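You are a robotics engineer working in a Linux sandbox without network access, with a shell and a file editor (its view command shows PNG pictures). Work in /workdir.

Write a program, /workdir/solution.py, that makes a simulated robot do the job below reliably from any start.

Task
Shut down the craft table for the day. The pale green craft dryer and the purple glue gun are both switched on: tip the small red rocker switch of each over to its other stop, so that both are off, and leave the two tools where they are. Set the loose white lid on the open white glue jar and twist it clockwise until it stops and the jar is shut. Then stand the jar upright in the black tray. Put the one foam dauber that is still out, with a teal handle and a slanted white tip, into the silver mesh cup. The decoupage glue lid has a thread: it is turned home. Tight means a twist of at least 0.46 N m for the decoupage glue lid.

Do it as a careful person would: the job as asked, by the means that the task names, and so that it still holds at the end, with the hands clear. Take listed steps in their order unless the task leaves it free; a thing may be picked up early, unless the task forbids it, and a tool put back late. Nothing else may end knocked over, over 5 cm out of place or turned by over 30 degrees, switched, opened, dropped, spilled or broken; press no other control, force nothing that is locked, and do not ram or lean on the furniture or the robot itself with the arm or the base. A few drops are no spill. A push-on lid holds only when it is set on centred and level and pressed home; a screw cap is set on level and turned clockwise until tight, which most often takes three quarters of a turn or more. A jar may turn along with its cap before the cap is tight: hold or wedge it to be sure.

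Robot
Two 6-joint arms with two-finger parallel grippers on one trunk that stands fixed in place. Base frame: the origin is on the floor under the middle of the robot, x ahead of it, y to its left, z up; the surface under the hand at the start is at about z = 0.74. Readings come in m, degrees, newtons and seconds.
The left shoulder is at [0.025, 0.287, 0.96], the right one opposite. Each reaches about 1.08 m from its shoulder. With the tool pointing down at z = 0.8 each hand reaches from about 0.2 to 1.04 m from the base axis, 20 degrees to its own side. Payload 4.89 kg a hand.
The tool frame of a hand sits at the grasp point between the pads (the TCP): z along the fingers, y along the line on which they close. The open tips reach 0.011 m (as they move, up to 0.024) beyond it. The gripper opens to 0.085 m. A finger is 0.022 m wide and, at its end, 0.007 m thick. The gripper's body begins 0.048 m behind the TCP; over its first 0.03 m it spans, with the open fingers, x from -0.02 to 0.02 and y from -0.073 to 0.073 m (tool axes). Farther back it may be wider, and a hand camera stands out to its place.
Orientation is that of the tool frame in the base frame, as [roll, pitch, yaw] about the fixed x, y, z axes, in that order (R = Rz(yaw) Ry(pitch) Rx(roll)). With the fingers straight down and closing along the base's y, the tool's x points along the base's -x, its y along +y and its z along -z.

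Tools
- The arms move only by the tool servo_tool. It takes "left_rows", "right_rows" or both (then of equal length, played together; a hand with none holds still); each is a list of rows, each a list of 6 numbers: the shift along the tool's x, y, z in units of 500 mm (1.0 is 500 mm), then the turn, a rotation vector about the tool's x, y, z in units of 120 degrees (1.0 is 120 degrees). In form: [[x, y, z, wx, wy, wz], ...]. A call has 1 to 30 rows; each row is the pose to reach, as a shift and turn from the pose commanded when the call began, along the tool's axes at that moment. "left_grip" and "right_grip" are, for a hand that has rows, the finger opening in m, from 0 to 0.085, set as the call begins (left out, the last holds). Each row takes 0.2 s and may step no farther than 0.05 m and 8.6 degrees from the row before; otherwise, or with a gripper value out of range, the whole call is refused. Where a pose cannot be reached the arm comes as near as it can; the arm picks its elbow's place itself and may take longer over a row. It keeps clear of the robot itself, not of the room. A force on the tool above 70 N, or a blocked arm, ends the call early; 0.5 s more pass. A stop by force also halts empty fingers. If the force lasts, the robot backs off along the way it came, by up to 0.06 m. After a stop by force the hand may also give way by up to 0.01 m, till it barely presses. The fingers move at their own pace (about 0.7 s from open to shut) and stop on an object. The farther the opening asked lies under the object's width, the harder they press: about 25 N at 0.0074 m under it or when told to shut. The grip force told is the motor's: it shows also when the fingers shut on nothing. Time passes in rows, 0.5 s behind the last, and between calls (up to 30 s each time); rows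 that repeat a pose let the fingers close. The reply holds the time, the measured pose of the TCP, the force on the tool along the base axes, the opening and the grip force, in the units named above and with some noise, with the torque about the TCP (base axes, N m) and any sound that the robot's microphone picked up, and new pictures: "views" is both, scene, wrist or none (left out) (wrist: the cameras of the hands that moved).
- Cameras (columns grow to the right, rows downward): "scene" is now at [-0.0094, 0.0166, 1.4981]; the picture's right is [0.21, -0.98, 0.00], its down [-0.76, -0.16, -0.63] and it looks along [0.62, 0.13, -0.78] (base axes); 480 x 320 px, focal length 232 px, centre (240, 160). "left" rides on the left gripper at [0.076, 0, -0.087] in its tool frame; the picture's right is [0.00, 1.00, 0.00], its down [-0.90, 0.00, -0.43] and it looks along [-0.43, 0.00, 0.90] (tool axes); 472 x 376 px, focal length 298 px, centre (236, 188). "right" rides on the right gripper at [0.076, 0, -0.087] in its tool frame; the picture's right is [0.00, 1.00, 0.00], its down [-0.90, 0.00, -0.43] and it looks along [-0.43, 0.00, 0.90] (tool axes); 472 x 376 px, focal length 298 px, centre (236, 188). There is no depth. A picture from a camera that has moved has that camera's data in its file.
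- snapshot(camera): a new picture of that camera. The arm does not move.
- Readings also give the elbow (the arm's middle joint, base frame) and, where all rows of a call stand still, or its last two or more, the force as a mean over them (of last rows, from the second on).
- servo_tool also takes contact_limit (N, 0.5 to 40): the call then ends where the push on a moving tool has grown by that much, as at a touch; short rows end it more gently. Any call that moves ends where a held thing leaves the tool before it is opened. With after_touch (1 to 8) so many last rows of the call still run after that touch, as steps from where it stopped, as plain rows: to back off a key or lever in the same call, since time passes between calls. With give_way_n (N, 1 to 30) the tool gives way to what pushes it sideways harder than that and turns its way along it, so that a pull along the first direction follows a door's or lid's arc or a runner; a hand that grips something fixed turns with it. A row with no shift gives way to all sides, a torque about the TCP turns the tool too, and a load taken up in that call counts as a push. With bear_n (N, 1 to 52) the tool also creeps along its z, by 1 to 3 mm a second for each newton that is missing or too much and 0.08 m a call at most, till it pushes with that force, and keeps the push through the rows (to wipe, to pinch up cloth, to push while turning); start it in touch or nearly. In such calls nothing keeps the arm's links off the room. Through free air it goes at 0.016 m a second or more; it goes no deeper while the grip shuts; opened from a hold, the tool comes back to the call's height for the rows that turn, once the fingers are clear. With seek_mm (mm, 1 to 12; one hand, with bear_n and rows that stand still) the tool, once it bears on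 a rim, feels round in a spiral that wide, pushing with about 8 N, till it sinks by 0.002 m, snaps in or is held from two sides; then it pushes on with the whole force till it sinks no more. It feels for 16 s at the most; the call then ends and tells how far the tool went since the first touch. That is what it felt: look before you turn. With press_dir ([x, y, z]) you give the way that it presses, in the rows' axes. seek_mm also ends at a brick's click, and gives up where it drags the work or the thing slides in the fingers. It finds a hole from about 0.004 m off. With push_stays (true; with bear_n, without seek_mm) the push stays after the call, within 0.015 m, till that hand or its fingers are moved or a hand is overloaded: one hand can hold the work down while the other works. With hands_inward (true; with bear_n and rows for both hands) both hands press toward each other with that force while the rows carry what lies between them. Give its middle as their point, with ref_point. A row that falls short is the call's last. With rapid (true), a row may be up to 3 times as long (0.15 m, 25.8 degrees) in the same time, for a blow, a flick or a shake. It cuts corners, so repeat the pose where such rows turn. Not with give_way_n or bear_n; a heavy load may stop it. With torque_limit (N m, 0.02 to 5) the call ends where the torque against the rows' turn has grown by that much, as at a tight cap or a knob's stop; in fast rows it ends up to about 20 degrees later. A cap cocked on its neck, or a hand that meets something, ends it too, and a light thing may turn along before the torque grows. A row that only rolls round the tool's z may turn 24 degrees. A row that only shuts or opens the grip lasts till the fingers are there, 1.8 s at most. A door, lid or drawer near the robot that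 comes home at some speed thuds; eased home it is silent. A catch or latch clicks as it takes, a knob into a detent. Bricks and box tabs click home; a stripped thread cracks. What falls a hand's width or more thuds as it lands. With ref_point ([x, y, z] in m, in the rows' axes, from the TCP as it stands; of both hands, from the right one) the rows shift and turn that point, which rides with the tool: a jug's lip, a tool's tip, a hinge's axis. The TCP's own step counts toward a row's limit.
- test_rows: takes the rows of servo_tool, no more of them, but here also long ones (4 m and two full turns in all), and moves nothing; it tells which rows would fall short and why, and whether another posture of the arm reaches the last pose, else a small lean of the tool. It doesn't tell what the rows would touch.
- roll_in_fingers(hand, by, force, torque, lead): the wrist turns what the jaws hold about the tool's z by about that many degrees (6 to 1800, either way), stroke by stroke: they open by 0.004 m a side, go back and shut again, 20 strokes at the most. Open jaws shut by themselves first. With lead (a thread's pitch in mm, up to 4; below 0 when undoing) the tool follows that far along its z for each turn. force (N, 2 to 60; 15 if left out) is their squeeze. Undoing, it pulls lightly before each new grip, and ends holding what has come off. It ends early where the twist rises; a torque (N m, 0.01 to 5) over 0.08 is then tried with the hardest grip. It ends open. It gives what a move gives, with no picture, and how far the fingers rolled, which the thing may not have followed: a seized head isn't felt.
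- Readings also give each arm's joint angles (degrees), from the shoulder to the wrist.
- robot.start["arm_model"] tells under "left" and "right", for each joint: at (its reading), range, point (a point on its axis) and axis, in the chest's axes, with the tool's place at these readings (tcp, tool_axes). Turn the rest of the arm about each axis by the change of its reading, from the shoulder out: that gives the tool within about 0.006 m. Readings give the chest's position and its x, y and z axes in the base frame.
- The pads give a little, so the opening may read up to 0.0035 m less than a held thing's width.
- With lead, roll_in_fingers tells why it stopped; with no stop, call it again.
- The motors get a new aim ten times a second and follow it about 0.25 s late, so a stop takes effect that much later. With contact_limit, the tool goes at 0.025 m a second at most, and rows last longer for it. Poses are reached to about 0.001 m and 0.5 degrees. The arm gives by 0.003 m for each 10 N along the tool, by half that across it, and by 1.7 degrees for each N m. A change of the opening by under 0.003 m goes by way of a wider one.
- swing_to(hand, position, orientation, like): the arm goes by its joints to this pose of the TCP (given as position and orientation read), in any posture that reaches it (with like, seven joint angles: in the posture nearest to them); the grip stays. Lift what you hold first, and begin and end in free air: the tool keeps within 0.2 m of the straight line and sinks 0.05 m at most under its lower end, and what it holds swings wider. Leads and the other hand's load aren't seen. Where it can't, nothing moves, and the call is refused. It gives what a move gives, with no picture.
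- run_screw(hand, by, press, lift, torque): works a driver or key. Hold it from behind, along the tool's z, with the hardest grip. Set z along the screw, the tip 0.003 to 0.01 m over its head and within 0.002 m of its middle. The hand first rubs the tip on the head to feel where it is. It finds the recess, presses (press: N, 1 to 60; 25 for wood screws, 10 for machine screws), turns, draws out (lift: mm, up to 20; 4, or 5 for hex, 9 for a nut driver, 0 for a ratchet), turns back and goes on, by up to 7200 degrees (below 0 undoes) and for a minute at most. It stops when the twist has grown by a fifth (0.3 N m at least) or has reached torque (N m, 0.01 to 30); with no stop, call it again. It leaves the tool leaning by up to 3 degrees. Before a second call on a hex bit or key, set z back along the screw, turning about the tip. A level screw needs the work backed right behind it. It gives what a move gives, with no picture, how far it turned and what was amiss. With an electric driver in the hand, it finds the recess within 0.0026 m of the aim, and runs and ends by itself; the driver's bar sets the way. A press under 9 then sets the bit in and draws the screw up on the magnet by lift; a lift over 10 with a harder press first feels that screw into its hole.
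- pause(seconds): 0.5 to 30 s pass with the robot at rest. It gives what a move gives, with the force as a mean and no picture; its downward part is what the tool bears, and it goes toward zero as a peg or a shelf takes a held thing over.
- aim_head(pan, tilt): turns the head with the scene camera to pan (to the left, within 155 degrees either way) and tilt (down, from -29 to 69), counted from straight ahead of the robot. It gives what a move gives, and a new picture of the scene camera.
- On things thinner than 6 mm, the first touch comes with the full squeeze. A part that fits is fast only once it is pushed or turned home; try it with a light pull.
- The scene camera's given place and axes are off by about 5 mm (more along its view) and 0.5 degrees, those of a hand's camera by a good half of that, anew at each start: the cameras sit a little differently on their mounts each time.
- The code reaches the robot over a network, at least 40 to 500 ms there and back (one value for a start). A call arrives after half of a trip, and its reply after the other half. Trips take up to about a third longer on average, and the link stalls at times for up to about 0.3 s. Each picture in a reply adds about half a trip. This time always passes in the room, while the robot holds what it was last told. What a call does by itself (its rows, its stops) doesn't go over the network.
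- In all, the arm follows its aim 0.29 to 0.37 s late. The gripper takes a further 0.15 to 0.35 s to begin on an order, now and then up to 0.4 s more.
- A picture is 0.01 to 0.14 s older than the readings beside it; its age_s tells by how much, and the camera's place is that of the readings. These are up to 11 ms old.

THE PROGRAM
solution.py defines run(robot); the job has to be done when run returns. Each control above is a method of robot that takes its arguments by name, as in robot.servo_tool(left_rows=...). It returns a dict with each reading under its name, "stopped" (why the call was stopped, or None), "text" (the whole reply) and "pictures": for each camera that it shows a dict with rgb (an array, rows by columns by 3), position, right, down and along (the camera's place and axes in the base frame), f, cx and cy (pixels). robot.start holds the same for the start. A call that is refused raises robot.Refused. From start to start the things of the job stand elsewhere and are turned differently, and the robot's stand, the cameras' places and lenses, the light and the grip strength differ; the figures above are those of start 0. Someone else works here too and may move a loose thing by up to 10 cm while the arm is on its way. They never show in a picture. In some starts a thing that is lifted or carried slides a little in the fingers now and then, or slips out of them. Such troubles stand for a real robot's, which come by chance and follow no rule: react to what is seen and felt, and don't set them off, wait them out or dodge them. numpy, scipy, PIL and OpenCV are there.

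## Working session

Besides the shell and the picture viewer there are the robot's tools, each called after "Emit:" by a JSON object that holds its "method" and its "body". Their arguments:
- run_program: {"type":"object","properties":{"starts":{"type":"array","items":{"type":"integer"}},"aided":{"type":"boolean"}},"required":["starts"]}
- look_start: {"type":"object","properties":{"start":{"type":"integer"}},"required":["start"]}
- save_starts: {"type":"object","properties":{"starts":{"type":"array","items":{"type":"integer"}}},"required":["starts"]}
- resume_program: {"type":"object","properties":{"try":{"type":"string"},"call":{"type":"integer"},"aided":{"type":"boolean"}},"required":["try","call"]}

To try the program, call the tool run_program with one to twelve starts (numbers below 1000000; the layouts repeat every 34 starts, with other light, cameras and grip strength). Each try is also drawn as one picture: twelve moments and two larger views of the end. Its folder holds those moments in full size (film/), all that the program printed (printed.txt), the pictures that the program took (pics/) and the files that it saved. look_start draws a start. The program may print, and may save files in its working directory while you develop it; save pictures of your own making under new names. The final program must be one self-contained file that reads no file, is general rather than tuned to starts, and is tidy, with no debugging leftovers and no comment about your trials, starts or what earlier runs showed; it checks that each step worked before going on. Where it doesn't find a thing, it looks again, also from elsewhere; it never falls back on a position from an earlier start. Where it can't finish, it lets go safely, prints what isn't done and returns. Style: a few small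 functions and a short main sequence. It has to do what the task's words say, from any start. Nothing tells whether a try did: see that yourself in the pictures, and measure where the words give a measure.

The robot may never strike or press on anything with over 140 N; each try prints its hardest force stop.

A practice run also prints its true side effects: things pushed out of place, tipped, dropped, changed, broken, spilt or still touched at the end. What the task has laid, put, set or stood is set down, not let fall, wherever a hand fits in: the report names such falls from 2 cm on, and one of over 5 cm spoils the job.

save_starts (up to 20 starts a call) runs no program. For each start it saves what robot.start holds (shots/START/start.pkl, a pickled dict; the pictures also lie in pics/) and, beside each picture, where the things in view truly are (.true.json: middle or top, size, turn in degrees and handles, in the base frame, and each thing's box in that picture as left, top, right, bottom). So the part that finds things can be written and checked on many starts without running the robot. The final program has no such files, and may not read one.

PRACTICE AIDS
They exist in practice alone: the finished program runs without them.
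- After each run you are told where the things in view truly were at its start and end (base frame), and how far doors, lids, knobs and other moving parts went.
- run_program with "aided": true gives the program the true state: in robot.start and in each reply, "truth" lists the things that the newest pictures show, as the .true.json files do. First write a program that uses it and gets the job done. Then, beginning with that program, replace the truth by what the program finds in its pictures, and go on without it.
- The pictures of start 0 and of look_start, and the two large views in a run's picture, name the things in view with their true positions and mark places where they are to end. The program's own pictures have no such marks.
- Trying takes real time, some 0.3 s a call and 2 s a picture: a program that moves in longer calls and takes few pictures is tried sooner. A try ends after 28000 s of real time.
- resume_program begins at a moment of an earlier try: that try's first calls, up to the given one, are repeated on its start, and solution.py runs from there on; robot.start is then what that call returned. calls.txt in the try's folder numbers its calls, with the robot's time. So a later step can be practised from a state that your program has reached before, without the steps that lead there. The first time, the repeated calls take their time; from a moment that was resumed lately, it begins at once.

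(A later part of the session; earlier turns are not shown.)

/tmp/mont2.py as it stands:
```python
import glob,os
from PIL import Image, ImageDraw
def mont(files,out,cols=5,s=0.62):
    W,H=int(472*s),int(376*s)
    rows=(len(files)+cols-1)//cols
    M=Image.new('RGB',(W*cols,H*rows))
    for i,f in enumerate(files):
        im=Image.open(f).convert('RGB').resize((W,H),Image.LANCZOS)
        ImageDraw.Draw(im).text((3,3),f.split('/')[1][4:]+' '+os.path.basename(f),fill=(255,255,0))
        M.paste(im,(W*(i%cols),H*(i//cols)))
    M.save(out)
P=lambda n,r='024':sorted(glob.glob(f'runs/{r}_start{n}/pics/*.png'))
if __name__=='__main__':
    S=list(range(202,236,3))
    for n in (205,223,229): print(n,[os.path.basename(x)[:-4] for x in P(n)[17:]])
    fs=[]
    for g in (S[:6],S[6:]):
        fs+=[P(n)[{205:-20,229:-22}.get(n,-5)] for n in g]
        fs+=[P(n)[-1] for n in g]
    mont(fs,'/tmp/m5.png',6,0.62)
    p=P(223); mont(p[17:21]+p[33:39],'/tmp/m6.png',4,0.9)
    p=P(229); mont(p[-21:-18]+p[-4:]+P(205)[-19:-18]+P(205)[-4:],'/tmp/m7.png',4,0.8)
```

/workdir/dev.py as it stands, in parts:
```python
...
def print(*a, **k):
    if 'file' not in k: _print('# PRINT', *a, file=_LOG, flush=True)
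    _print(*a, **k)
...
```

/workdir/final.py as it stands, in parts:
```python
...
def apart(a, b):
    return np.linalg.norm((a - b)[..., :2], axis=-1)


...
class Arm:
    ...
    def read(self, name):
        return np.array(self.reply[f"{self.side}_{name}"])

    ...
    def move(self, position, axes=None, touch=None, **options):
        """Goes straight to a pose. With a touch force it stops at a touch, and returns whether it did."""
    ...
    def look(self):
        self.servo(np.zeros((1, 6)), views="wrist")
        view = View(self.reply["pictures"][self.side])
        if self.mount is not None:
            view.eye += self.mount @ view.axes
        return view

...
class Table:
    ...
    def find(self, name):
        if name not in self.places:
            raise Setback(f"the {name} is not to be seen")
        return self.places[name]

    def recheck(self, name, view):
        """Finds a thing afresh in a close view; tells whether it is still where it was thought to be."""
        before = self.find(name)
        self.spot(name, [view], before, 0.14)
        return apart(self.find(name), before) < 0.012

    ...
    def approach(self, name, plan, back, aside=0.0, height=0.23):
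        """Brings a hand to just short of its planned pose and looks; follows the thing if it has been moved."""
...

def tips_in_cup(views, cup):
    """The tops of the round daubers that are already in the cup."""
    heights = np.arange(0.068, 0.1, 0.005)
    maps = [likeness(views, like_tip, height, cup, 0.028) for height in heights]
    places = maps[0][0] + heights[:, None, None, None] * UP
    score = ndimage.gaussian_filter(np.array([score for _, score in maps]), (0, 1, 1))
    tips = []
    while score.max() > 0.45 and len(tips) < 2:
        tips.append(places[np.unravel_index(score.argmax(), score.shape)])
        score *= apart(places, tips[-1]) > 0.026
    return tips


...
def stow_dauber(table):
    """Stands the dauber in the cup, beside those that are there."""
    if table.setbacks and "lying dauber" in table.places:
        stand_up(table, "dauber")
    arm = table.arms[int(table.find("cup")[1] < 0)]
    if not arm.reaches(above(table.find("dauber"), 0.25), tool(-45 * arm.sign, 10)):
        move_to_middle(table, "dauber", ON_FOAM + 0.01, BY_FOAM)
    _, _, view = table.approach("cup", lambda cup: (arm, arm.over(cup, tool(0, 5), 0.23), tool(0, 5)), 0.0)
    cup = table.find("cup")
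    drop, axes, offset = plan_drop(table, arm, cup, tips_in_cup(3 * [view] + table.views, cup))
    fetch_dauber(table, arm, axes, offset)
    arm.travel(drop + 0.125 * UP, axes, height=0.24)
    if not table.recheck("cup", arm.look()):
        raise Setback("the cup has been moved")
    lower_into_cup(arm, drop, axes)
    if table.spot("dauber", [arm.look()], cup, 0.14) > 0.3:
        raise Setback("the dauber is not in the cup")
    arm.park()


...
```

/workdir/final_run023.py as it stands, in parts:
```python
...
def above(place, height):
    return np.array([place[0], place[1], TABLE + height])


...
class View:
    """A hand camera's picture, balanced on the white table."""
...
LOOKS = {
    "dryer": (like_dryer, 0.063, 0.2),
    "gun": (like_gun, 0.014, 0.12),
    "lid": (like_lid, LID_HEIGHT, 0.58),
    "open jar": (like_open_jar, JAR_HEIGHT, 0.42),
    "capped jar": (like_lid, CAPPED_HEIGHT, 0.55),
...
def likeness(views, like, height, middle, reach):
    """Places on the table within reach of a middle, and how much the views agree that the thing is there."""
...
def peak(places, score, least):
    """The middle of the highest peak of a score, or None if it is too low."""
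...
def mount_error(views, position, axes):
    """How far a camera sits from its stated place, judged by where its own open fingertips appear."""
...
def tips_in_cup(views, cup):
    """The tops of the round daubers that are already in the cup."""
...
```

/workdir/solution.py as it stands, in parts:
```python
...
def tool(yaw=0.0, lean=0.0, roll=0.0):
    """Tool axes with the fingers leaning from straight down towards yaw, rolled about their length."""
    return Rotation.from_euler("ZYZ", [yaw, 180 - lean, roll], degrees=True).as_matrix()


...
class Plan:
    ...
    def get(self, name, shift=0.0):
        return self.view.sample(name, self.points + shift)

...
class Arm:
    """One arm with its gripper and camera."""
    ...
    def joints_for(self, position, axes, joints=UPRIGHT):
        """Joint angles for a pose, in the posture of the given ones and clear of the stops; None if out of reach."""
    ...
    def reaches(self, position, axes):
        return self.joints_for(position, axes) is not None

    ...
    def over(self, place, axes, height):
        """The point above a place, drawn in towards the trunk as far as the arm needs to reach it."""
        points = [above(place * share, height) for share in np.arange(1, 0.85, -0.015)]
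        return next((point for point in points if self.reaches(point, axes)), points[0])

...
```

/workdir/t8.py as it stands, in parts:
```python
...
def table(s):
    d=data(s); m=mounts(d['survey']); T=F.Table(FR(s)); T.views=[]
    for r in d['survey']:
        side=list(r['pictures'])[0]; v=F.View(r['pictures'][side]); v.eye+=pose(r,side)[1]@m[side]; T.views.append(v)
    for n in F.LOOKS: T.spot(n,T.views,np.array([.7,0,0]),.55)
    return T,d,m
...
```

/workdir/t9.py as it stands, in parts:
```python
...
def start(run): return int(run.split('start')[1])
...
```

View /tmp/m5.png

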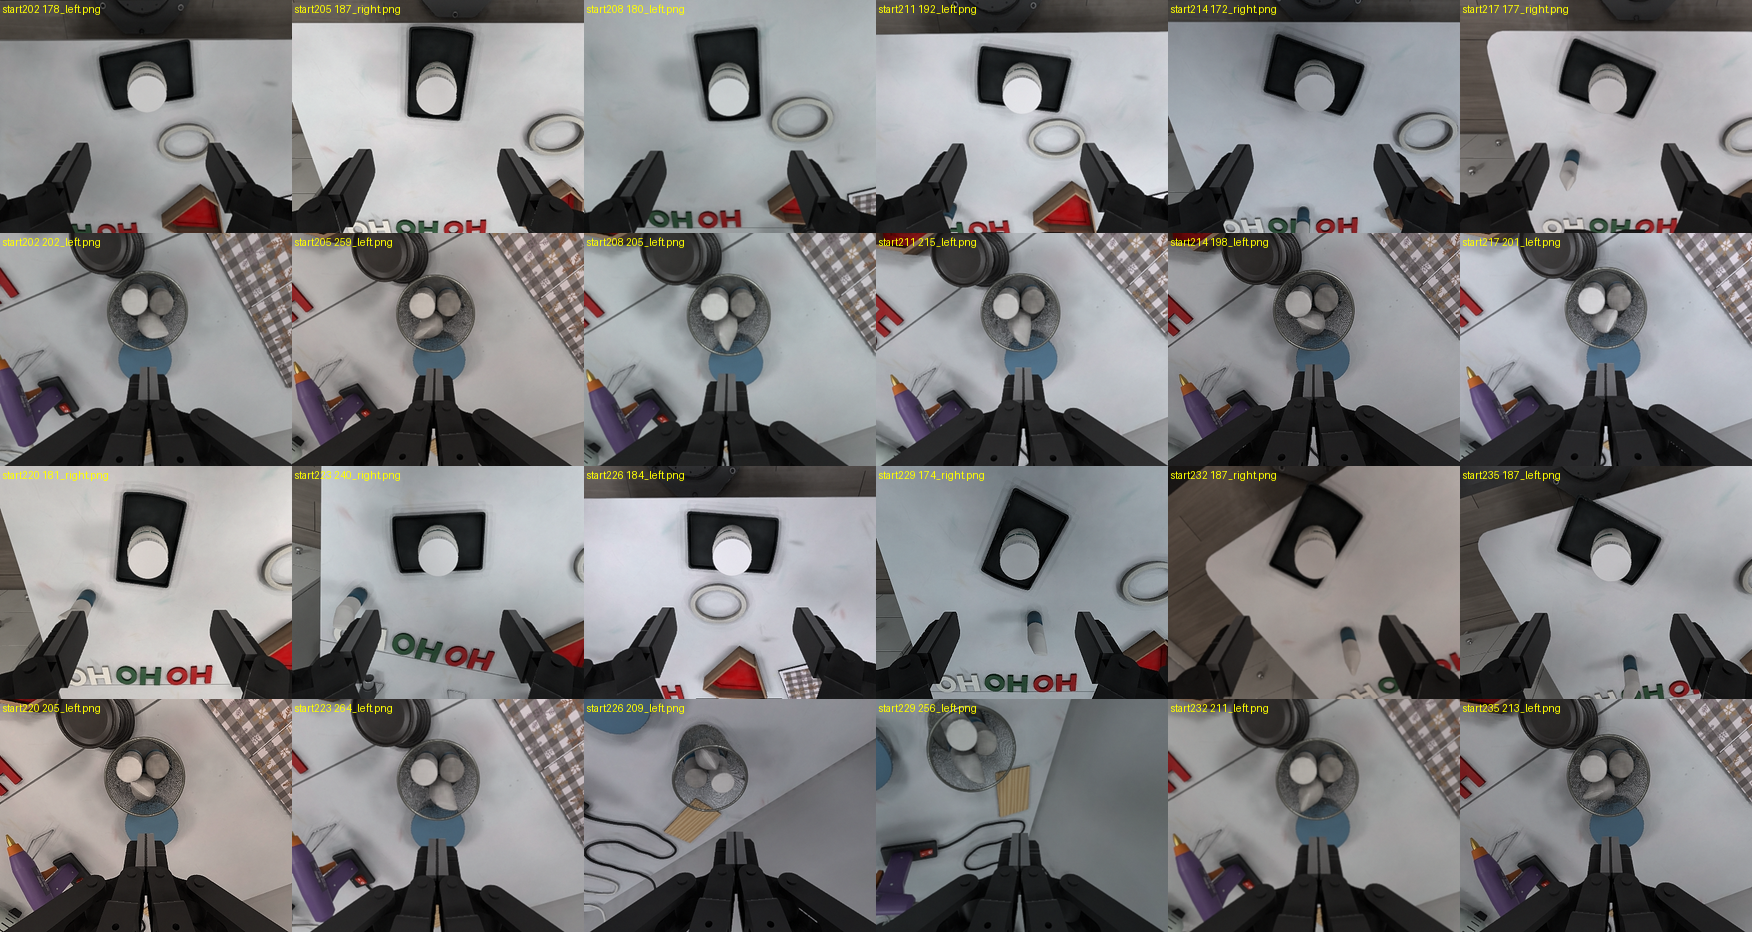

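View /tmp/m6.png

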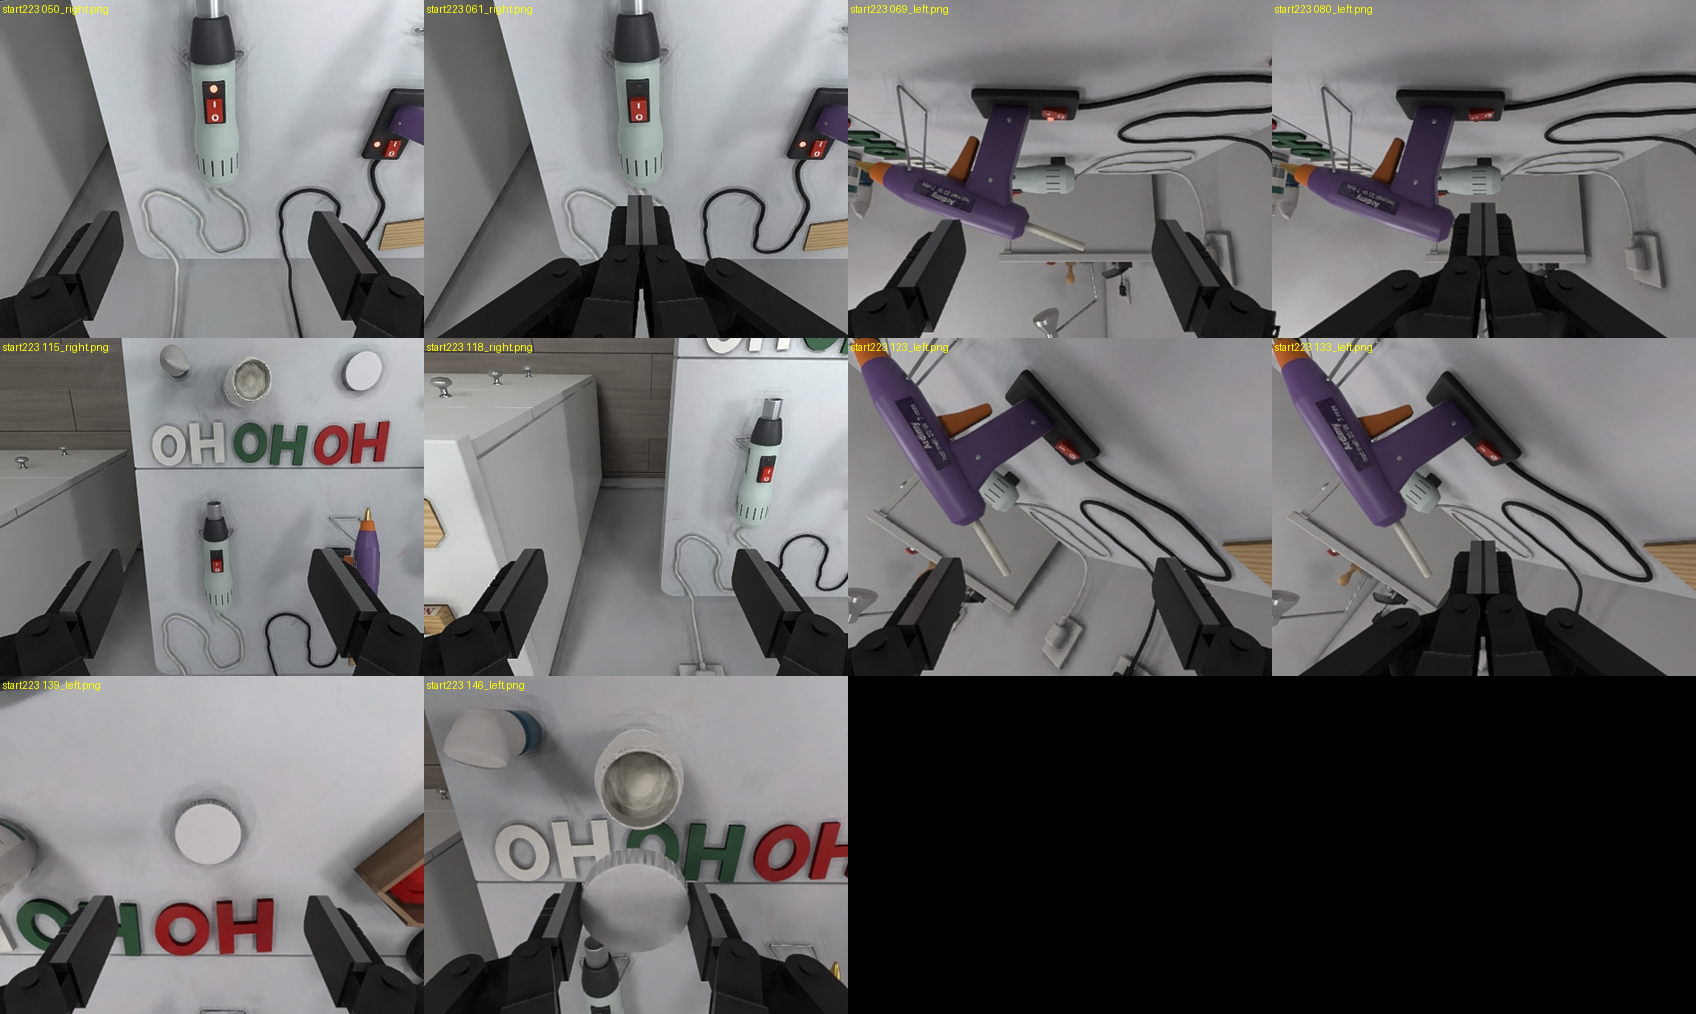

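View /tmp/m7.png

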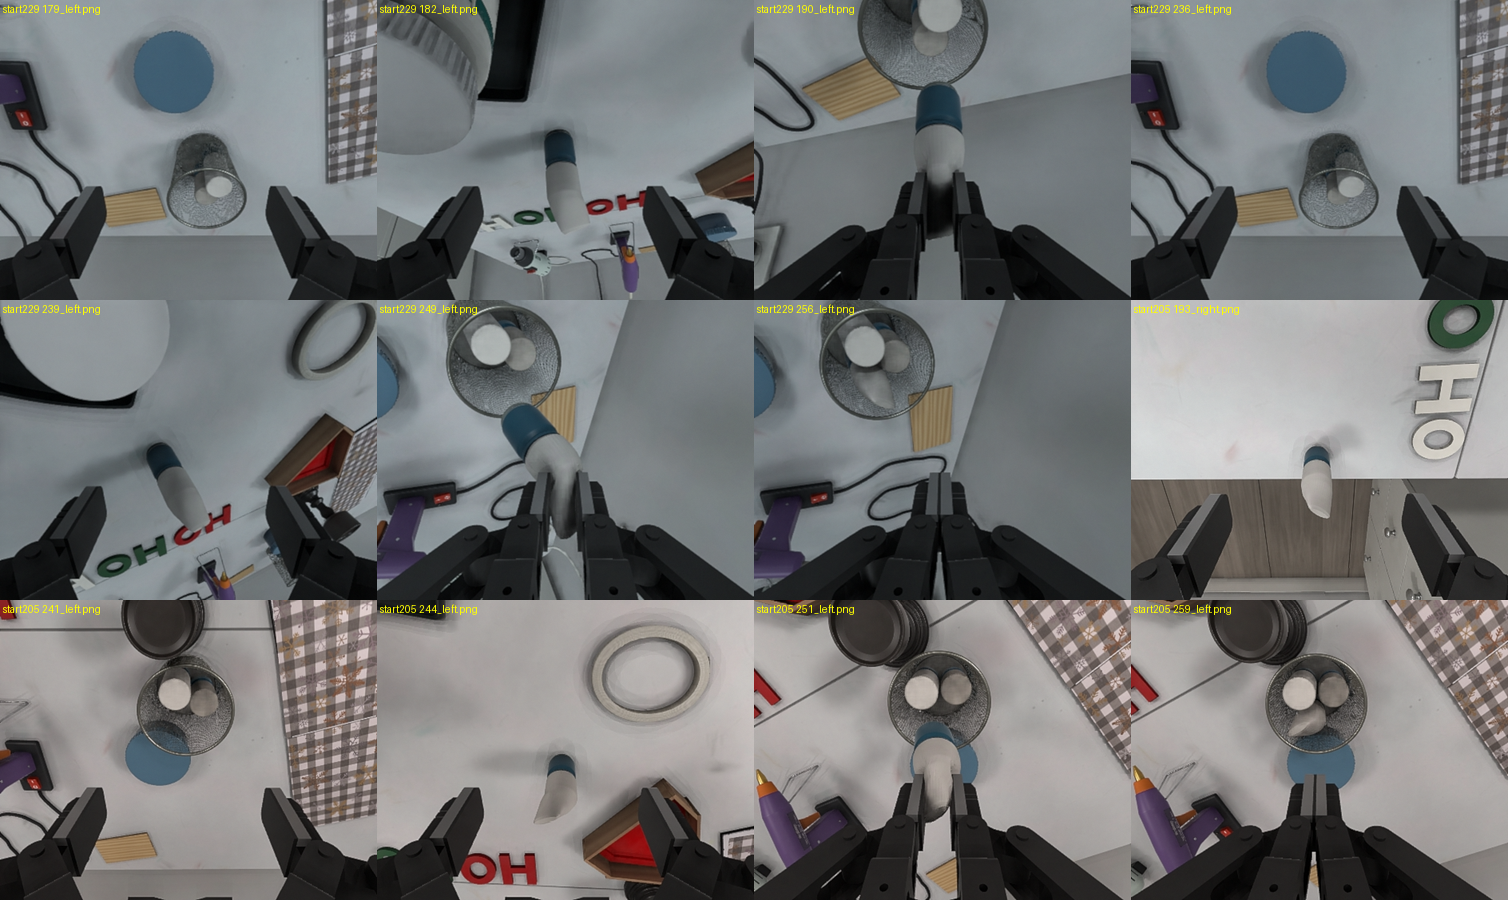

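```bash
cd /workdir; cat runs/024_start229/pics/179_left.json | head -c 900; echo; cat > /tmp/tips.py <<'E'
import sys,glob,json,os,numpy as np
sys.path.insert(0,'/workdir')
from PIL import Image
import solution as S
def load(f):
    d=json.load(open(f[:-4]+'.json')); d['rgb']=np.array(Image.open(f).convert('RGB')); return d
E
python3 - <<'E'
import json
print(json.load(open('/workdir/runs/024_start229/pics/179_left.json')).keys())
E
ls *.py *.sh; cat mk.sh
```

```text
{"position": [0.847, 0.2147, 1.0494], "right": [0.0, 1.0, 0.0024], "down": [0.8619, -0.0013, 0.5071], "along": [0.5071, 0.002, -0.8619], "f": 298.0, "cx": 236.0, "cy": 188.0, "age_s": 0.048}
dict_keys(['position', 'right', 'down', 'along', 'f', 'cx', 'cy', 'age_s'])
arm.py
base.py
d1.py
d2.py
d3.py
d4.py
d5.py
dev.py
e1.py
e10.py
e11.py
e12.py
e13.py
e2.py
e3.py
e4.py
e5.py
e6.py
e7.py
e8.py
e9.py
ed.py
exp.py
final.py
final_run023.py
geo.py
lg.sh
mk.sh
p1_see.py
p2_arm.py
p3_job.py
see.py
sm.py
solution.py
t1.py
t10.py
t11.py
t12.py
t13.py
t14.py
t15.py
t16.py
t17.py
t18.py
t19.py
t2.py
t20.py
t21.py
t22.py
t23.py
t24.py
t25.py
t26.py
t27.py
t28.py
t29.py
t3.py
t30.py
t31.py
t32.py
t33.py
t34.py
t35.py
t36.py
t37.py
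t38.py
t39.py
t4.py
t40.py
t41.py
t42.py
t43.py
t44.py
t45.py
t46.py
t47.py
t48.py
t49.py
t5.py
t50.py
t51.py
t52.py
t53.py
t54.py
t6.py
t7.py
t8.py
t9.py
tools.py
x1.py
cd /workdir; cat p1_see.py p2_arm.py p3_job.py > final.py; cat final.py dev.py > solution.py
```

```bash
cd /workdir; cat > /tmp/tips.py <<'E'
import sys,glob,json,os,numpy as np
sys.path.insert(0,'/workdir')
from PIL import Image
import final_run023 as S
def load(f):
    d=json.load(open(f[:-4]+'.json')); d['rgb']=np.array(Image.open(f).convert('RGB')); return d
def views(files,mounts=None):
    vs=[S.View(load(f)) for f in files]
    return vs
def mount(vs):
    v=vs[-1]
    # tool axes from the camera axes
    cam=np.array([[0,1,0],[-0.9,0,-0.43],[-0.43,0,0.9]]); cam=cam/np.linalg.norm(cam,axis=1,keepdims=True)
    axes=v.axes.T@cam
    pos=v.eye-axes@np.array([0.076,0,-0.087])
    return v.axes@axes@S.mount_error(vs,pos,axes)
def case(run,n,first,k,cup):
    p=sorted(glob.glob(f'runs/{run}_start{n}/pics/*.png'))
    L,R=views(p[3:10]),views(p[10:17])
    mL,mR=mount(L),mount(R)
    if first: L,R=views(p[first:first+7]),views(p[first+7:first+14])
    v=views([p[k]])[0]
    for x in L+[v]: x.eye+=mL@x.axes
    for x in R: x.eye+=mR@x.axes
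    like,h,least=S.LOOKS['cup']
    pl,sc=S.likeness([v],like,h,np.array([*cup,0]),0.14)
    c=S.above(S.peak(pl,sc,0.1),h)
    tips=S.tips_in_cup(3*[v]+L+R,c)
    print(n,os.path.basename(p[k]),'cup',c.round(3),'tips',[(t-[c[0],c[1],0]).round(3) for t in tips])
    return v,L,R,c
if __name__=='__main__':
    case('024',229,0,-21,(1.038,.237)); case('024',229,-18,-4,(1.038,.237))
    case('023',25,0,-21,(1.038,.237)); case('023',25,-18,-4,(1.038,.237))
    case('024',226,0,-4,(1.032,.225)); case('024',232,0,-4,(.868,.239))
E
python3 /tmp/tips.py
python3 - <<'E'
from PIL import Image
import glob
fs=sorted(glob.glob('/workdir/runs/024_start229/pics/*.png'))
M=Image.new('RGB',(472*3,376))
for i,f in enumerate([fs[8],fs[9],fs[-21]]): M.paste(Image.open(f),(472*i,0))
M.save('/tmp/m8.png')
E
```

```text
229 179_left.png cup [1.038 0.238 0.843] tips [array([-0.008,  0.016,  0.828]), array([-0.012, -0.014,  0.818])]
229 236_left.png cup [1.038 0.237 0.843] tips [array([-0.012,  0.016,  0.833]), array([0.014, 0.02 , 0.808])]
25 188_left.png cup [1.038 0.236 0.843] tips [array([-0.008,  0.016,  0.828])]
25 247_left.png cup [1.044 0.246 0.843] tips [array([-0.016,  0.014,  0.833]), array([0.01 , 0.018, 0.808])]
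226 189_left.png cup [1.038 0.23  0.843] tips [array([0.008, 0.008, 0.838]), array([ 0.   , -0.02 ,  0.808])]
232 192_left.png cup [0.869 0.239 0.843] tips [array([-0.016, -0.01 ,  0.828]), array([0.   , 0.02 , 0.808])]
```

View /tmp/m8.png

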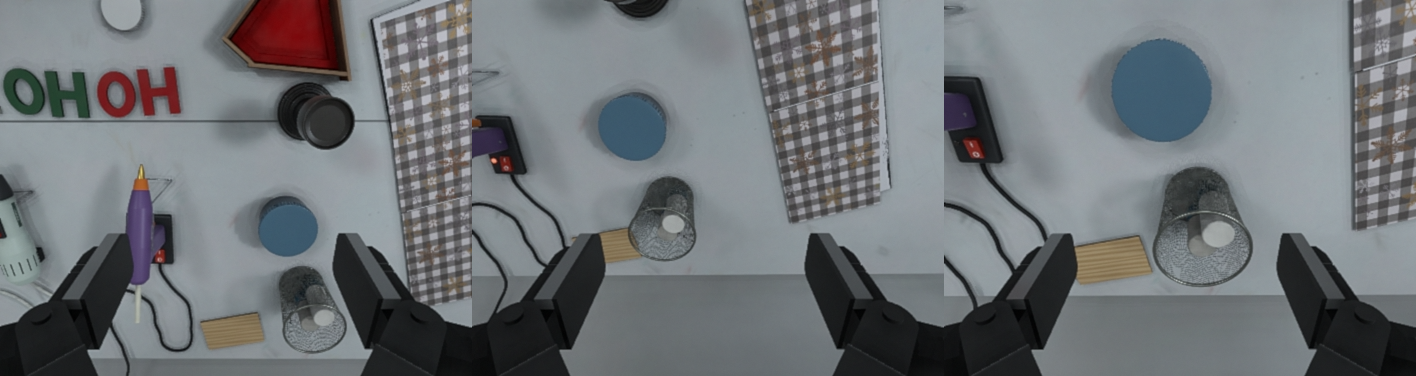

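```bash
cd /workdir; python3 - <<'E'
import pickle,json,glob,numpy as np,types
import solution as S
for n in range(24):
    for f in glob.glob(f'shots/{n}/pics/*scene*.true.json'):
        d=json.load(open(f)); 
        items=d if isinstance(d,list) else d.get('things',d)
        c=[t for t in (items if isinstance(items,list) else []) if 'mesh pen cup'==t.get('name')]
        print(n,[ (t.get('middle'),t.get('turn',t.get('turned'))) for t in c],end='; ')
st=pickle.load(open('shots/0/start.pkl','rb'))
r=types.SimpleNamespace(start=st)
a=S.Arm(r,'left'); print(); print(a.model['range'])
for cup in [(0.818,.189),(0.868,.389),(0.92,.3),(0.97,.25),(1.038,.237),(1.08,.2),(1.08,.4)]:
    cup=np.array([*cup,0])
    print(cup[:2],a.reaches(S.above(cup,.23),S.tool(0,5)),a.over(cup,S.tool(0,5),.23).round(3))
    for lean,roll in [(25,150),(25,-150),(30,150),(35,150)]:
        ax=S.tool(0,lean,roll); p=a.over(cup,ax,.23); j=a.joints_for(p,ax)
        eye=p+ax@[0.076,0,-0.087]; cam=np.array([[0,1,0],[-0.9,0,-0.43],[-0.43,0,0.9]])@ax.T
        l=cam@(S.above(cup,.103)-eye)
        print('   ',lean,roll,p.round(3),None if j is None else j.round(),'eye-cup',(eye-cup)[:2].round(3),'pic',(l[:2]/l[2]).round(2))
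E
```

```text
0 [(None, None)]; 1 [(None, None)]; 2 [(None, None)]; 3 [(None, None)]; 4 [(None, None)]; 5 [(None, None)]; 6 [(None, None)]; 7 [(None, None)]; 8 [(None, None)]; 9 [(None, None)]; 10 [(None, None)]; 11 [(None, None)]; 12 [(None, None)]; 13 [(None, None)]; 14 [(None, None)]; 15 [(None, None)]; 16 [(None, None)]; 17 [(None, None)]; 18 [(None, None)]; 19 [(None, None)]; 20 [(None, None)]; 21 [(None, None)]; 22 [(None, None)]; 23 [(None, None)]; 
[[-170.  170.]
 [ -95.  112.]
 [   0.    0.]
 [   2.  164.]
 [ -66.  273.]
 [-170.  170.]
 [-175.  175.]]
[0.818 0.189] True [0.818 0.189 0.97 ]
    25 150 [0.818 0.189 0.97 ] [   8.   34.    0.   81.  140.   94. -142.] eye-cup [0.023 0.038] pic [-0.11  0.1 ]
    25 -150 [0.818 0.189 0.97 ] [  8.  34.   0.  81. 140.  93. 158.] eye-cup [ 0.023 -0.038] pic [0.11 0.1 ]
    30 150 [0.818 0.189 0.97 ] [   9.   33.    0.   85.  148.   94. -143.] eye-cup [0.014 0.038] pic [-0.14  0.14]
    35 150 [0.818 0.189 0.97 ] [   9.   33.    0.   89.  156.   95. -143.] eye-cup [0.004 0.038] pic [-0.16  0.19]
[0.868 0.389] True [0.868 0.389 0.97 ]
    25 150 [0.868 0.389 0.97 ] [  -8.   35.    0.   79.  139.   86. -158.] eye-cup [0.023 0.038] pic [-0.11  0.1 ]
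    25 -150 [0.868 0.389 0.97 ] [ -8.  35.   0.  79. 139.  86. 142.] eye-cup [ 0.023 -0.038] pic [0.11 0.1 ]
    30 150 [0.868 0.389 0.97 ] [  -9.   34.    0.   83.  147.   86. -158.] eye-cup [0.014 0.038] pic [-0.14  0.14]
    35 150 [0.868 0.389 0.97 ] [  -9.   34.    0.   87.  156.   85. -157.] eye-cup [0.004 0.038] pic [-0.16  0.19]
[0.92 0.3 ] True [0.92 0.3  0.97]
    25 150 [0.92 0.3  0.97] [  -1.   43.    0.   65.  133.   90. -151.] eye-cup [0.023 0.038] pic [-0.11  0.1 ]
    25 -150 [0.92 0.3  0.97] [ -1.  43.   0.  65. 133.  90. 149.] eye-cup [ 0.023 -0.038] pic [0.11 0.1 ]
    30 150 [0.92 0.3  0.97] [  -1.   42.    0.   69.  142.   89. -151.] eye-cup [0.014 0.038] pic [-0.14  0.14]
    35 150 [0.92 0.3  0.97] [  -1.   42.    0.   74.  150.   89. -151.] eye-cup [0.004 0.038] pic [-0.16  0.19]
[0.97 0.25] False [0.941 0.242 0.97 ]
    25 150 [0.97 0.25 0.97] [   3.   53.    0.   48.  125.   91. -148.] eye-cup [0.023 0.038] pic [-0.11  0.1 ]
    25 -150 [0.97 0.25 0.97] [  3.  53.   0.  48. 125.  91. 152.] eye-cup [ 0.023 -0.038] pic [0.11 0.1 ]
    30 150 [0.97 0.25 0.97] [   3.   51.    0.   54.  135.   91. -148.] eye-cup [0.014 0.038] pic [-0.14  0.14]
    35 150 [0.97 0.25 0.97] [   3.   50.    0.   59.  143.   92. -148.] eye-cup [0.004 0.038] pic [-0.16  0.19]
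[1.038 0.237] False [0.929 0.212 0.97 ]
    25 150 [1.022 0.233 0.97 ] [   3.   66.    0.   23.  113.   91. -147.] eye-cup [0.007 0.034] pic [-0.1   0.03]
    25 -150 [1.022 0.233 0.97 ] [  3.  66.   0.  23. 113.  91. 153.] eye-cup [ 0.007 -0.042] pic [0.07 0.05]
    30 150 [1.038 0.237 0.97 ] [   3.   66.    0.   25.  121.   92. -147.] eye-cup [0.014 0.038] pic [-0.14  0.14]
    35 150 [1.038 0.237 0.97 ] [   3.   62.    0.   34.  132.   92. -147.] eye-cup [0.004 0.038] pic [-0.16  0.19]
[1.08 0.2 ] False [0.918 0.17  0.97 ]
    25 150 [1.015 0.188 0.97 ] [   6.   67.    0.   20.  112.   93. -144.] eye-cup [-0.042  0.026] pic [-0.03 -0.17]
    25 -150 [1.015 0.188 0.97 ] [  6.  67.   0.  20. 112.  93. 156.] eye-cup [-0.042 -0.05 ] pic [-0.05 -0.12]
    30 150 [1.031 0.191 0.97 ] [   6.   67.    0.   22.  119.   93. -145.] eye-cup [-0.035  0.029] pic [-0.08 -0.06]
    35 150 [1.048 0.194 0.97 ] [   6.   68.    0.   23.  126.   94. -145.] eye-cup [-0.028  0.032] pic [-0.12  0.05]
[1.08 0.4 ] False [0.95  0.352 0.97 ]
    25 150 [1.048 0.388 0.97 ] [  -7.   68.    0.   18.  111.   87. -156.] eye-cup [-0.01   0.026] pic [-0.1  -0.05]
    25 -150 [1.048 0.388 0.97 ] [ -7.  68.   0.  18. 111.  87. 144.] eye-cup [-0.01 -0.05] pic [ 0.01 -0.  ]
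    30 150 [1.064 0.394 0.97 ] [  -7.   68.    0.   20.  118.   86. -156.] eye-cup [-0.003  0.032] pic [-0.13  0.07]
    35 150 [1.08 0.4  0.97] [  -7.   69.    0.   21.  125.   86. -156.] eye-cup [0.004 0.038] pic [-0.16  0.19]
```

```bash
cd /workdir; cp final.py final_run024.py; python3 - <<'E'
s=open('p3_job.py').read()
old='''    _, _, view = table.approach("cup", lambda cup: (arm, arm.over(cup, tool(0, 5), 0.23), tool(0, 5)), 0.0)
    cup = table.find("cup")
'''
new='''    view = look_into_cup(table, arm)
    cup = table.find("cup")
'''
assert s.count(old)==1
s=s.replace(old,new)
old='def tips_in_cup(views, cup):\n'
new='''def look_into_cup(table, arm):
    """A close view of the cup. For a far one the hand leans and rolls over, which brings the camera above it."""
    _, axes, view = table.approach("cup", lambda cup: (arm, arm.over(cup, tool(0, 5), 0.23), tool(0, 5)), 0.0)
    cup, lookout, rolled = table.find("cup"), arm.position, tool(0, 30, 140)
    if apart(lookout, cup) > 0.035:
        arm.move(arm.over(cup, rolled, 0.23), rolled)
        view = arm.look()
        arm.move(lookout, axes)
        table.recheck("cup", view)
    return view


'''+old
assert s.count(old)==1
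s=s.replace(old,new)
open('p3_job.py','w').write(s)
E
sh mk.sh; cp final.py solution.py; diff final_run024.py solution.py; python3 -c "import solution"
python3 - <<'E'
import json,glob
for n in range(24):
    for f in glob.glob(f'/workdir/shots/{n}/pics/*scene*.true.json'):
        t=open(f).read(); i=t.find('mesh pen cup'); print(n,t[i:i+110].replace('\n','').replace('  ',''))
E
```

```text
927a928,939
> def look_into_cup(table, arm):
>     """A close view of the cup. For a far one the hand leans and rolls over, which brings the camera above it."""
>     _, axes, view = table.approach("cup", lambda cup: (arm, arm.over(cup, tool(0, 5), 0.23), tool(0, 5)), 0.0)
>     cup, lookout, rolled = table.find("cup"), arm.position, tool(0, 30, 140)
>     if apart(lookout, cup) > 0.035:
>         arm.move(arm.over(cup, rolled, 0.23), rolled)
>         view = arm.look()
>         arm.move(lookout, axes)
>         table.recheck("cup", view)
>     return view
> 
> 
1006c1018
<     _, _, view = table.approach("cup", lambda cup: (arm, arm.over(cup, tool(0, 5), 0.23), tool(0, 5)), 0.0)
---
>     view = look_into_cup(table, arm)
0 mesh pen cup", "centre": [0.868, 0.239, 0.792], "size": [0.093, 0.091, 0.103], "yaw": -90.0, "tilt": 0, "foot_
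1 mesh pen cup", "centre": [0.868, 0.239, 0.792], "size": [0.093, 0.091, 0.103], "yaw": -90.0, "tilt": 0, "foot_
2 mesh pen cup", "centre": [0.818, 0.289, 0.792], "size": [0.093, 0.091, 0.103], "yaw": -90.0, "tilt": 0, "foot_
3 mesh pen cup", "centre": [0.818, 0.189, 0.792], "size": [0.093, 0.091, 0.103], "yaw": -90.0, "tilt": 0, "foot_
4 mesh pen cup", "centre": [0.868, 0.239, 0.792], "size": [0.093, 0.091, 0.103], "yaw": -90.0, "tilt": 0, "foot_
5 mesh pen cup", "centre": [0.818, 0.189, 0.792], "size": [0.093, 0.091, 0.103], "yaw": -90.0, "tilt": 0, "foot_
6 mesh pen cup", "centre": [0.818, 0.289, 0.792], "size": [0.093, 0.091, 0.103], "yaw": -90.0, "tilt": 0, "foot_
7 mesh pen cup", "centre": [0.818, 0.289, 0.792], "size": [0.093, 0.091, 0.103], "yaw": -90.0, "tilt": 0, "foot_
8 mesh pen cup", "centre": [0.868, 0.239, 0.792], "size": [0.093, 0.091, 0.103], "yaw": -90.0, "tilt": 0, "foot_
9 mesh pen cup", "centre": [0.818, 0.289, 0.792], "size": [0.093, 0.091, 0.103], "yaw": -90.0, "tilt": 0, "foot_
10 mesh pen cup", "centre": [0.818, 0.289, 0.792], "size": [0.093, 0.091, 0.103], "yaw": -90.0, "tilt": 0, "foot_
11 mesh pen cup", "centre": [0.818, 0.289, 0.792], "size": [0.093, 0.091, 0.103], "yaw": -90.0, "tilt": 0, "foot_
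12 mesh pen cup", "centre": [0.818, 0.239, 0.792], "size": [0.093, 0.091, 0.103], "yaw": -90.0, "tilt": 0, "foot_
13 mesh pen cup", "centre": [0.868, 0.239, 0.792], "size": [0.093, 0.091, 0.103], "yaw": -90.0, "tilt": 0, "foot_
14 mesh pen cup", "centre": [0.818, 0.189, 0.792], "size": [0.093, 0.091, 0.103], "yaw": -90.0, "tilt": 0, "foot_
15 mesh pen cup", "centre": [0.868, 0.239, 0.792], "size": [0.093, 0.091, 0.103], "yaw": -90.0, "tilt": 0, "foot_
16 mesh pen cup", "centre": [0.868, 0.189, 0.792], "size": [0.093, 0.091, 0.103], "yaw": -90.0, "tilt": 0, "foot_
17 mesh pen cup", "centre": [0.818, 0.289, 0.792], "size": [0.093, 0.091, 0.103], "yaw": -90.0, "tilt": 0, "foot_
18 mesh pen cup", "centre": [0.818, 0.239, 0.792], "size": [0.093, 0.091, 0.103], "yaw": -90.0, "tilt": 0, "foot_
19 mesh pen cup", "centre": [0.818, 0.389, 0.792], "size": [0.093, 0.091, 0.103], "yaw": -90.0, "tilt": 0, "foot_
20 mesh pen cup", "centre": [0.818, 0.289, 0.792], "size": [0.093, 0.091, 0.103], "yaw": -90.0, "tilt": 0, "foot_
21 mesh pen cup", "centre": [0.818, 0.239, 0.792], "size": [0.093, 0.091, 0.103], "yaw": -90.0, "tilt": 0, "foot_
22 mesh pen cup", "centre": [1.032, 0.225, 0.792], "size": [0.093, 0.091, 0.103], "yaw": 89.0, "tilt": 0, "foot_t
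23 mesh pen cup", "centre": [0.818, 0.289, 0.792], "size": [0.093, 0.091, 0.103], "yaw": -90.0, "tilt": 0, "foot_
```

Emit:
{"method": "run_program", "body": {"starts": [59,93,90,124]}}

```text
start 59: the program ran to its end; ended at 416 s after 200 calls; force stops 0; side effects: none; picture: runs/025_start59/film.png
truly, at the start (base frame, m): craft dryer switch middle [0.896, -0.226, 0.801], turned to 10.0 degrees (shut -10.0, open 10.0); glue gun switch middle [0.969, -0.005, 0.753], turned to 10.0 degrees (shut -10.0, open 10.0); decoupage glue jar middle [0.546, -0.2, 0.788], turned -132.0 degrees; black drip tray top [0.341, -0.1, 0.743], turned 65.0 degrees; chisel foam dauber middle [0.499, -0.075, 0.76], turned -148.0 degrees; mesh pen cup middle [1.038, 0.237, 0.792], turned -174.0 degrees; chisel foam dauber head middle [0.502, -0.073, 0.803]; house-shaped wooden box middle [0.643, 0.211, 0.758], turned -130.0 degrees; red house plaque middle [0.639, 0.207, 0.749], turned -130.0 degrees; masking tape roll middle [0.42, 0.15, 0.746], turned -90.0 degrees; black candle holder middle [0.738, 0.22, 0.799], turned -90.0 degrees; decoupage glue lid middle [0.61, -0.02, 0.747], turned -90.0 degrees; white h letter middle [0.71, -0.241, 0.743], turned -87.0 degrees; white o letter middle [0.714, -0.301, 0.743], turned -94.0 degrees; green o letter middle [0.71, -0.173, 0.743], turned -84.0 degrees; red h letter middle [0.71, 0.015, 0.743], turned -86.0 degrees
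truly, at the end (base frame, m): decoupage glue jar middle [0.34, -0.102, 0.792], turned -139.0 degrees; black drip tray top [0.341, -0.1, 0.743], turned 65.0 degrees; chisel foam dauber middle [1.032, 0.214, 0.764], turned -91.0 degrees; mesh pen cup middle [1.034, 0.233, 0.792], turned -180.0 degrees; decoupage glue lid middle [0.34, -0.102, 0.836], turned -90.0 degrees
truly, parts that move: craft dryer switch turns from -10 (shut) to 10 (open) degrees: 10 at the start, -10 to 10 on the way, -10 at the end; glue gun switch turns from -10 (shut) to 10 (open) degrees: 10 at the start, -10 to 10 on the way, -10 at the end; glue stick in the gun slides from 0 (shut) to 48 (open) mm: 0 at the start, 0 to 0 on the way, 0 at the end; glue gun trigger turns from 0 (shut) to 16 (open) degrees: -0 at the start, -0 to -0 on the way, -0 at the end
All done.

start 93: the program ran to its end; ended at 659 s after 279 calls; force stops 0; side effects: none; picture: runs/025_start93/film.png
truly, at the start (base frame, m): craft dryer switch middle [0.896, -0.226, 0.801], turned to 10.0 degrees (shut -10.0, open 10.0); decoupage glue jar middle [0.546, -0.2, 0.788], turned -132.0 degrees; black drip tray top [0.341, -0.1, 0.743], turned 65.0 degrees; chisel foam dauber middle [0.499, -0.075, 0.76], turned -148.0 degrees; mesh pen cup middle [1.038, 0.237, 0.792], turned -174.0 degrees; black candle holder middle [0.738, 0.22, 0.799], turned -90.0 degrees; house-shaped wooden box middle [0.643, 0.211, 0.758], turned -130.0 degrees; red house plaque middle [0.639, 0.207, 0.749], turned -130.0 degrees; chisel foam dauber head middle [0.502, -0.073, 0.803]; masking tape roll middle [0.42, 0.15, 0.746], turned -90.0 degrees; red h letter middle [0.71, 0.015, 0.743], turned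 -86.0 degrees; decoupage glue lid middle [0.61, -0.02, 0.747], turned -90.0 degrees; paste tub lid middle [0.907, 0.2, 0.779], turned 60.0 degrees; long gingham paper middle [0.739, 0.418, 0.745]; blue paste tub middle [0.907, 0.2, 0.761], turned 60.0 degrees; black drip tray middle [0.342, -0.101, 0.748], turned 65.0 degrees
truly, at the end (base frame, m): craft dryer switch middle [0.896, -0.226, 0.801], turned to -10.0 degrees (shut -10.0, open 10.0); glue gun switch middle [0.969, -0.005, 0.753], turned to -10.0 degrees (shut -10.0, open 10.0); decoupage glue jar middle [0.34, -0.102, 0.792], turned -131.0 degrees; black drip tray top [0.341, -0.1, 0.743], turned 65.0 degrees; chisel foam dauber middle [1.034, 0.214, 0.764], turned 112.0 degrees; mesh pen cup middle [1.036, 0.235, 0.792], turned -176.0 degrees; decoupage glue lid middle [0.34, -0.102, 0.836], turned -51.0 degrees; masking tape roll middle [0.42, 0.15, 0.746], turned -90.0 degrees
truly, parts that move: craft dryer switch turns from -10 (shut) to 10 (open) degrees: 10 at the start, -10 to 10 on the way, -10 at the end; glue gun switch turns from -10 (shut) to 10 (open) degrees: 10 at the start, -10 to 10 on the way, -10 at the end; glue stick in the gun slides from 0 (shut) to 48 (open) mm: 0 at the start, 0 to 0 on the way, 0 at the end; glue gun trigger turns from 0 (shut) to 16 (open) degrees: -0 at the start, -0 to -0 on the way, -0 at the end
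Setback: it slipped out of the fingers
Setback: it slipped out of the fingers
All done.

start 90: the program ran to its end; ended at 449 s after 181 calls; force stops 0; side effects: none; picture: runs/025_start90/film.png
truly, at the start (base frame, m): craft dryer switch middle [0.896, -0.226, 0.801], turned to 10.0 degrees (shut -10.0, open 10.0); glue gun switch middle [0.969, -0.005, 0.753], turned to 10.0 degrees (shut -10.0, open 10.0); decoupage glue jar middle [0.497, -0.13, 0.788], turned 66.0 degrees; black drip tray top [0.294, 0.176, 0.743], turned 176.0 degrees; chisel foam dauber middle [0.571, -0.078, 0.76], turned -2.0 degrees; mesh pen cup middle [1.032, 0.225, 0.792], turned 89.0 degrees; house-shaped wooden box middle [0.643, 0.211, 0.758], turned -130.0 degrees; red house plaque middle [0.639, 0.207, 0.749], turned -130.0 degrees; chisel foam dauber head middle [0.567, -0.078, 0.803]; masking tape roll middle [0.42, 0.15, 0.746], turned -90.0 degrees; black candle holder middle [0.738, 0.22, 0.799], turned -90.0 degrees; decoupage glue lid middle [0.61, -0.02, 0.747], turned -90.0 degrees; red h letter middle [0.71, 0.015, 0.743], turned -86.0 degrees; black drip tray middle [0.294, 0.177, 0.748], turned 176.0 degrees; red o letter middle [0.714, -0.045, 0.743], turned -95.0 degrees; white h letter middle [0.71, -0.241, 0.743], turned -87.0 degrees
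truly, at the end (base frame, m): decoupage glue jar middle [0.292, 0.175, 0.792], turned 67.0 degrees; chisel foam dauber middle [1.017, 0.232, 0.764], turned -16.0 degrees; mesh pen cup middle [1.032, 0.225, 0.792], turned 89.0 degrees; decoupage glue lid middle [0.292, 0.175, 0.836], turned -79.0 degrees; black drip tray middle [0.294, 0.177, 0.748], turned 176.0 degrees; masking tape roll middle [0.42, 0.15, 0.746], turned -90.0 degrees
truly, parts that move: craft dryer switch turns from -10 (shut) to 10 (open) degrees: 10 at the start, -10 to 10 on the way, -10 at the end; glue gun switch turns from -10 (shut) to 10 (open) degrees: 10 at the start, -10 to 10 on the way, -10 at the end; glue stick in the gun slides from 0 (shut) to 48 (open) mm: 0 at the start, 0 to 0 on the way, 0 at the end; glue gun trigger turns from 0 (shut) to 16 (open) degrees: -0 at the start, -0 to -0 on the way, -0 at the end
All done.

start 124: the program ran to its end; ended at 408 s after 177 calls; force stops 0; side effects: none; picture: runs/025_start124/film.png
truly, at the start (base frame, m): craft dryer switch middle [0.896, -0.226, 0.801], turned to 10.0 degrees (shut -10.0, open 10.0); glue gun switch middle [0.969, -0.005, 0.753], turned to 10.0 degrees (shut -10.0, open 10.0); decoupage glue jar middle [0.497, -0.13, 0.788], turned 66.0 degrees; black drip tray top [0.294, 0.176, 0.743], turned 176.0 degrees; chisel foam dauber middle [0.571, -0.078, 0.76], turned -2.0 degrees; mesh pen cup middle [1.032, 0.225, 0.792], turned 89.0 degrees; black candle holder middle [0.738, 0.22, 0.799], turned -90.0 degrees; house-shaped wooden box middle [0.643, 0.211, 0.758], turned -130.0 degrees; red house plaque middle [0.639, 0.207, 0.749], turned -130.0 degrees; long gingham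 paper middle [0.739, 0.418, 0.745]; white o letter middle [0.714, -0.301, 0.743], turned -94.0 degrees; paste tub lid middle [0.907, 0.2, 0.779], turned 60.0 degrees; masking tape roll middle [0.42, 0.15, 0.746], turned -90.0 degrees; white h letter middle [0.71, -0.241, 0.743], turned -87.0 degrees; blue paste tub middle [0.907, 0.2, 0.761], turned 60.0 degrees; red h letter middle [0.71, 0.015, 0.743], turned -86.0 degrees
truly, at the end (base frame, m): craft dryer switch middle [0.896, -0.226, 0.801], turned to -10.0 degrees (shut -10.0, open 10.0); decoupage glue jar middle [0.29, 0.178, 0.792], turned 66.0 degrees; chisel foam dauber middle [1.015, 0.233, 0.764], turned -19.0 degrees; mesh pen cup middle [1.031, 0.225, 0.792], turned 90.0 degrees; decoupage glue lid middle [0.29, 0.177, 0.836], turned -80.0 degrees; black drip tray middle [0.294, 0.177, 0.748], turned 176.0 degrees; masking tape roll middle [0.42, 0.15, 0.746], turned -90.0 degrees
truly, parts that move: craft dryer switch turns from -10 (shut) to 10 (open) degrees: 10 at the start, -10 to 10 on the way, -10 at the end; glue gun switch turns from -10 (shut) to 10 (open) degrees: 10 at the start, -10 to 10 on the way, -10 at the end; glue stick in the gun slides from 0 (shut) to 48 (open) mm: 0 at the start, 0 to 0 on the way, 0 at the end; glue gun trigger turns from 0 (shut) to 16 (open) degrees: -0 at the start, -0 to -0 on the way, -0 at the end
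All done.
```

```bash
cd /workdir; python3 - <<'E'
import sys,os; sys.path.insert(0,'/tmp')
from mont2 import *
p=P(93,'025'); print([os.path.basename(x)[:-4] for x in p[17:]])
fs=[]
for n in (59,93,90,124): fs+=P(n,'025')[-6:]
mont(fs,'/tmp/m9.png',6,0.62)
names=[int(os.path.basename(x)[:3]) for x in p]
E
```

```text
['050_right', '062_right', '070_left', '080_left', '088_right', '100_left', '102_left', '105_left', '108_left', '110_left', '112_left', '116_left', '119_right', '121_right', '124_right', '126_right', '129_right', '132_right', '134_right', '140_right', '147_right', '159_right', '168_left', '173_left', '226_right', '229_right', '240_left', '242_left', '244_left', '246_left', '248_left', '250_left', '252_left', '257_right', '259_right', '261_right', '264_right', '266_right', '268_right', '270_right', '275_right', '278_right', '285_right', '291_right', '295_left', '297_left', '302_left', '311_left', '319_left']
```

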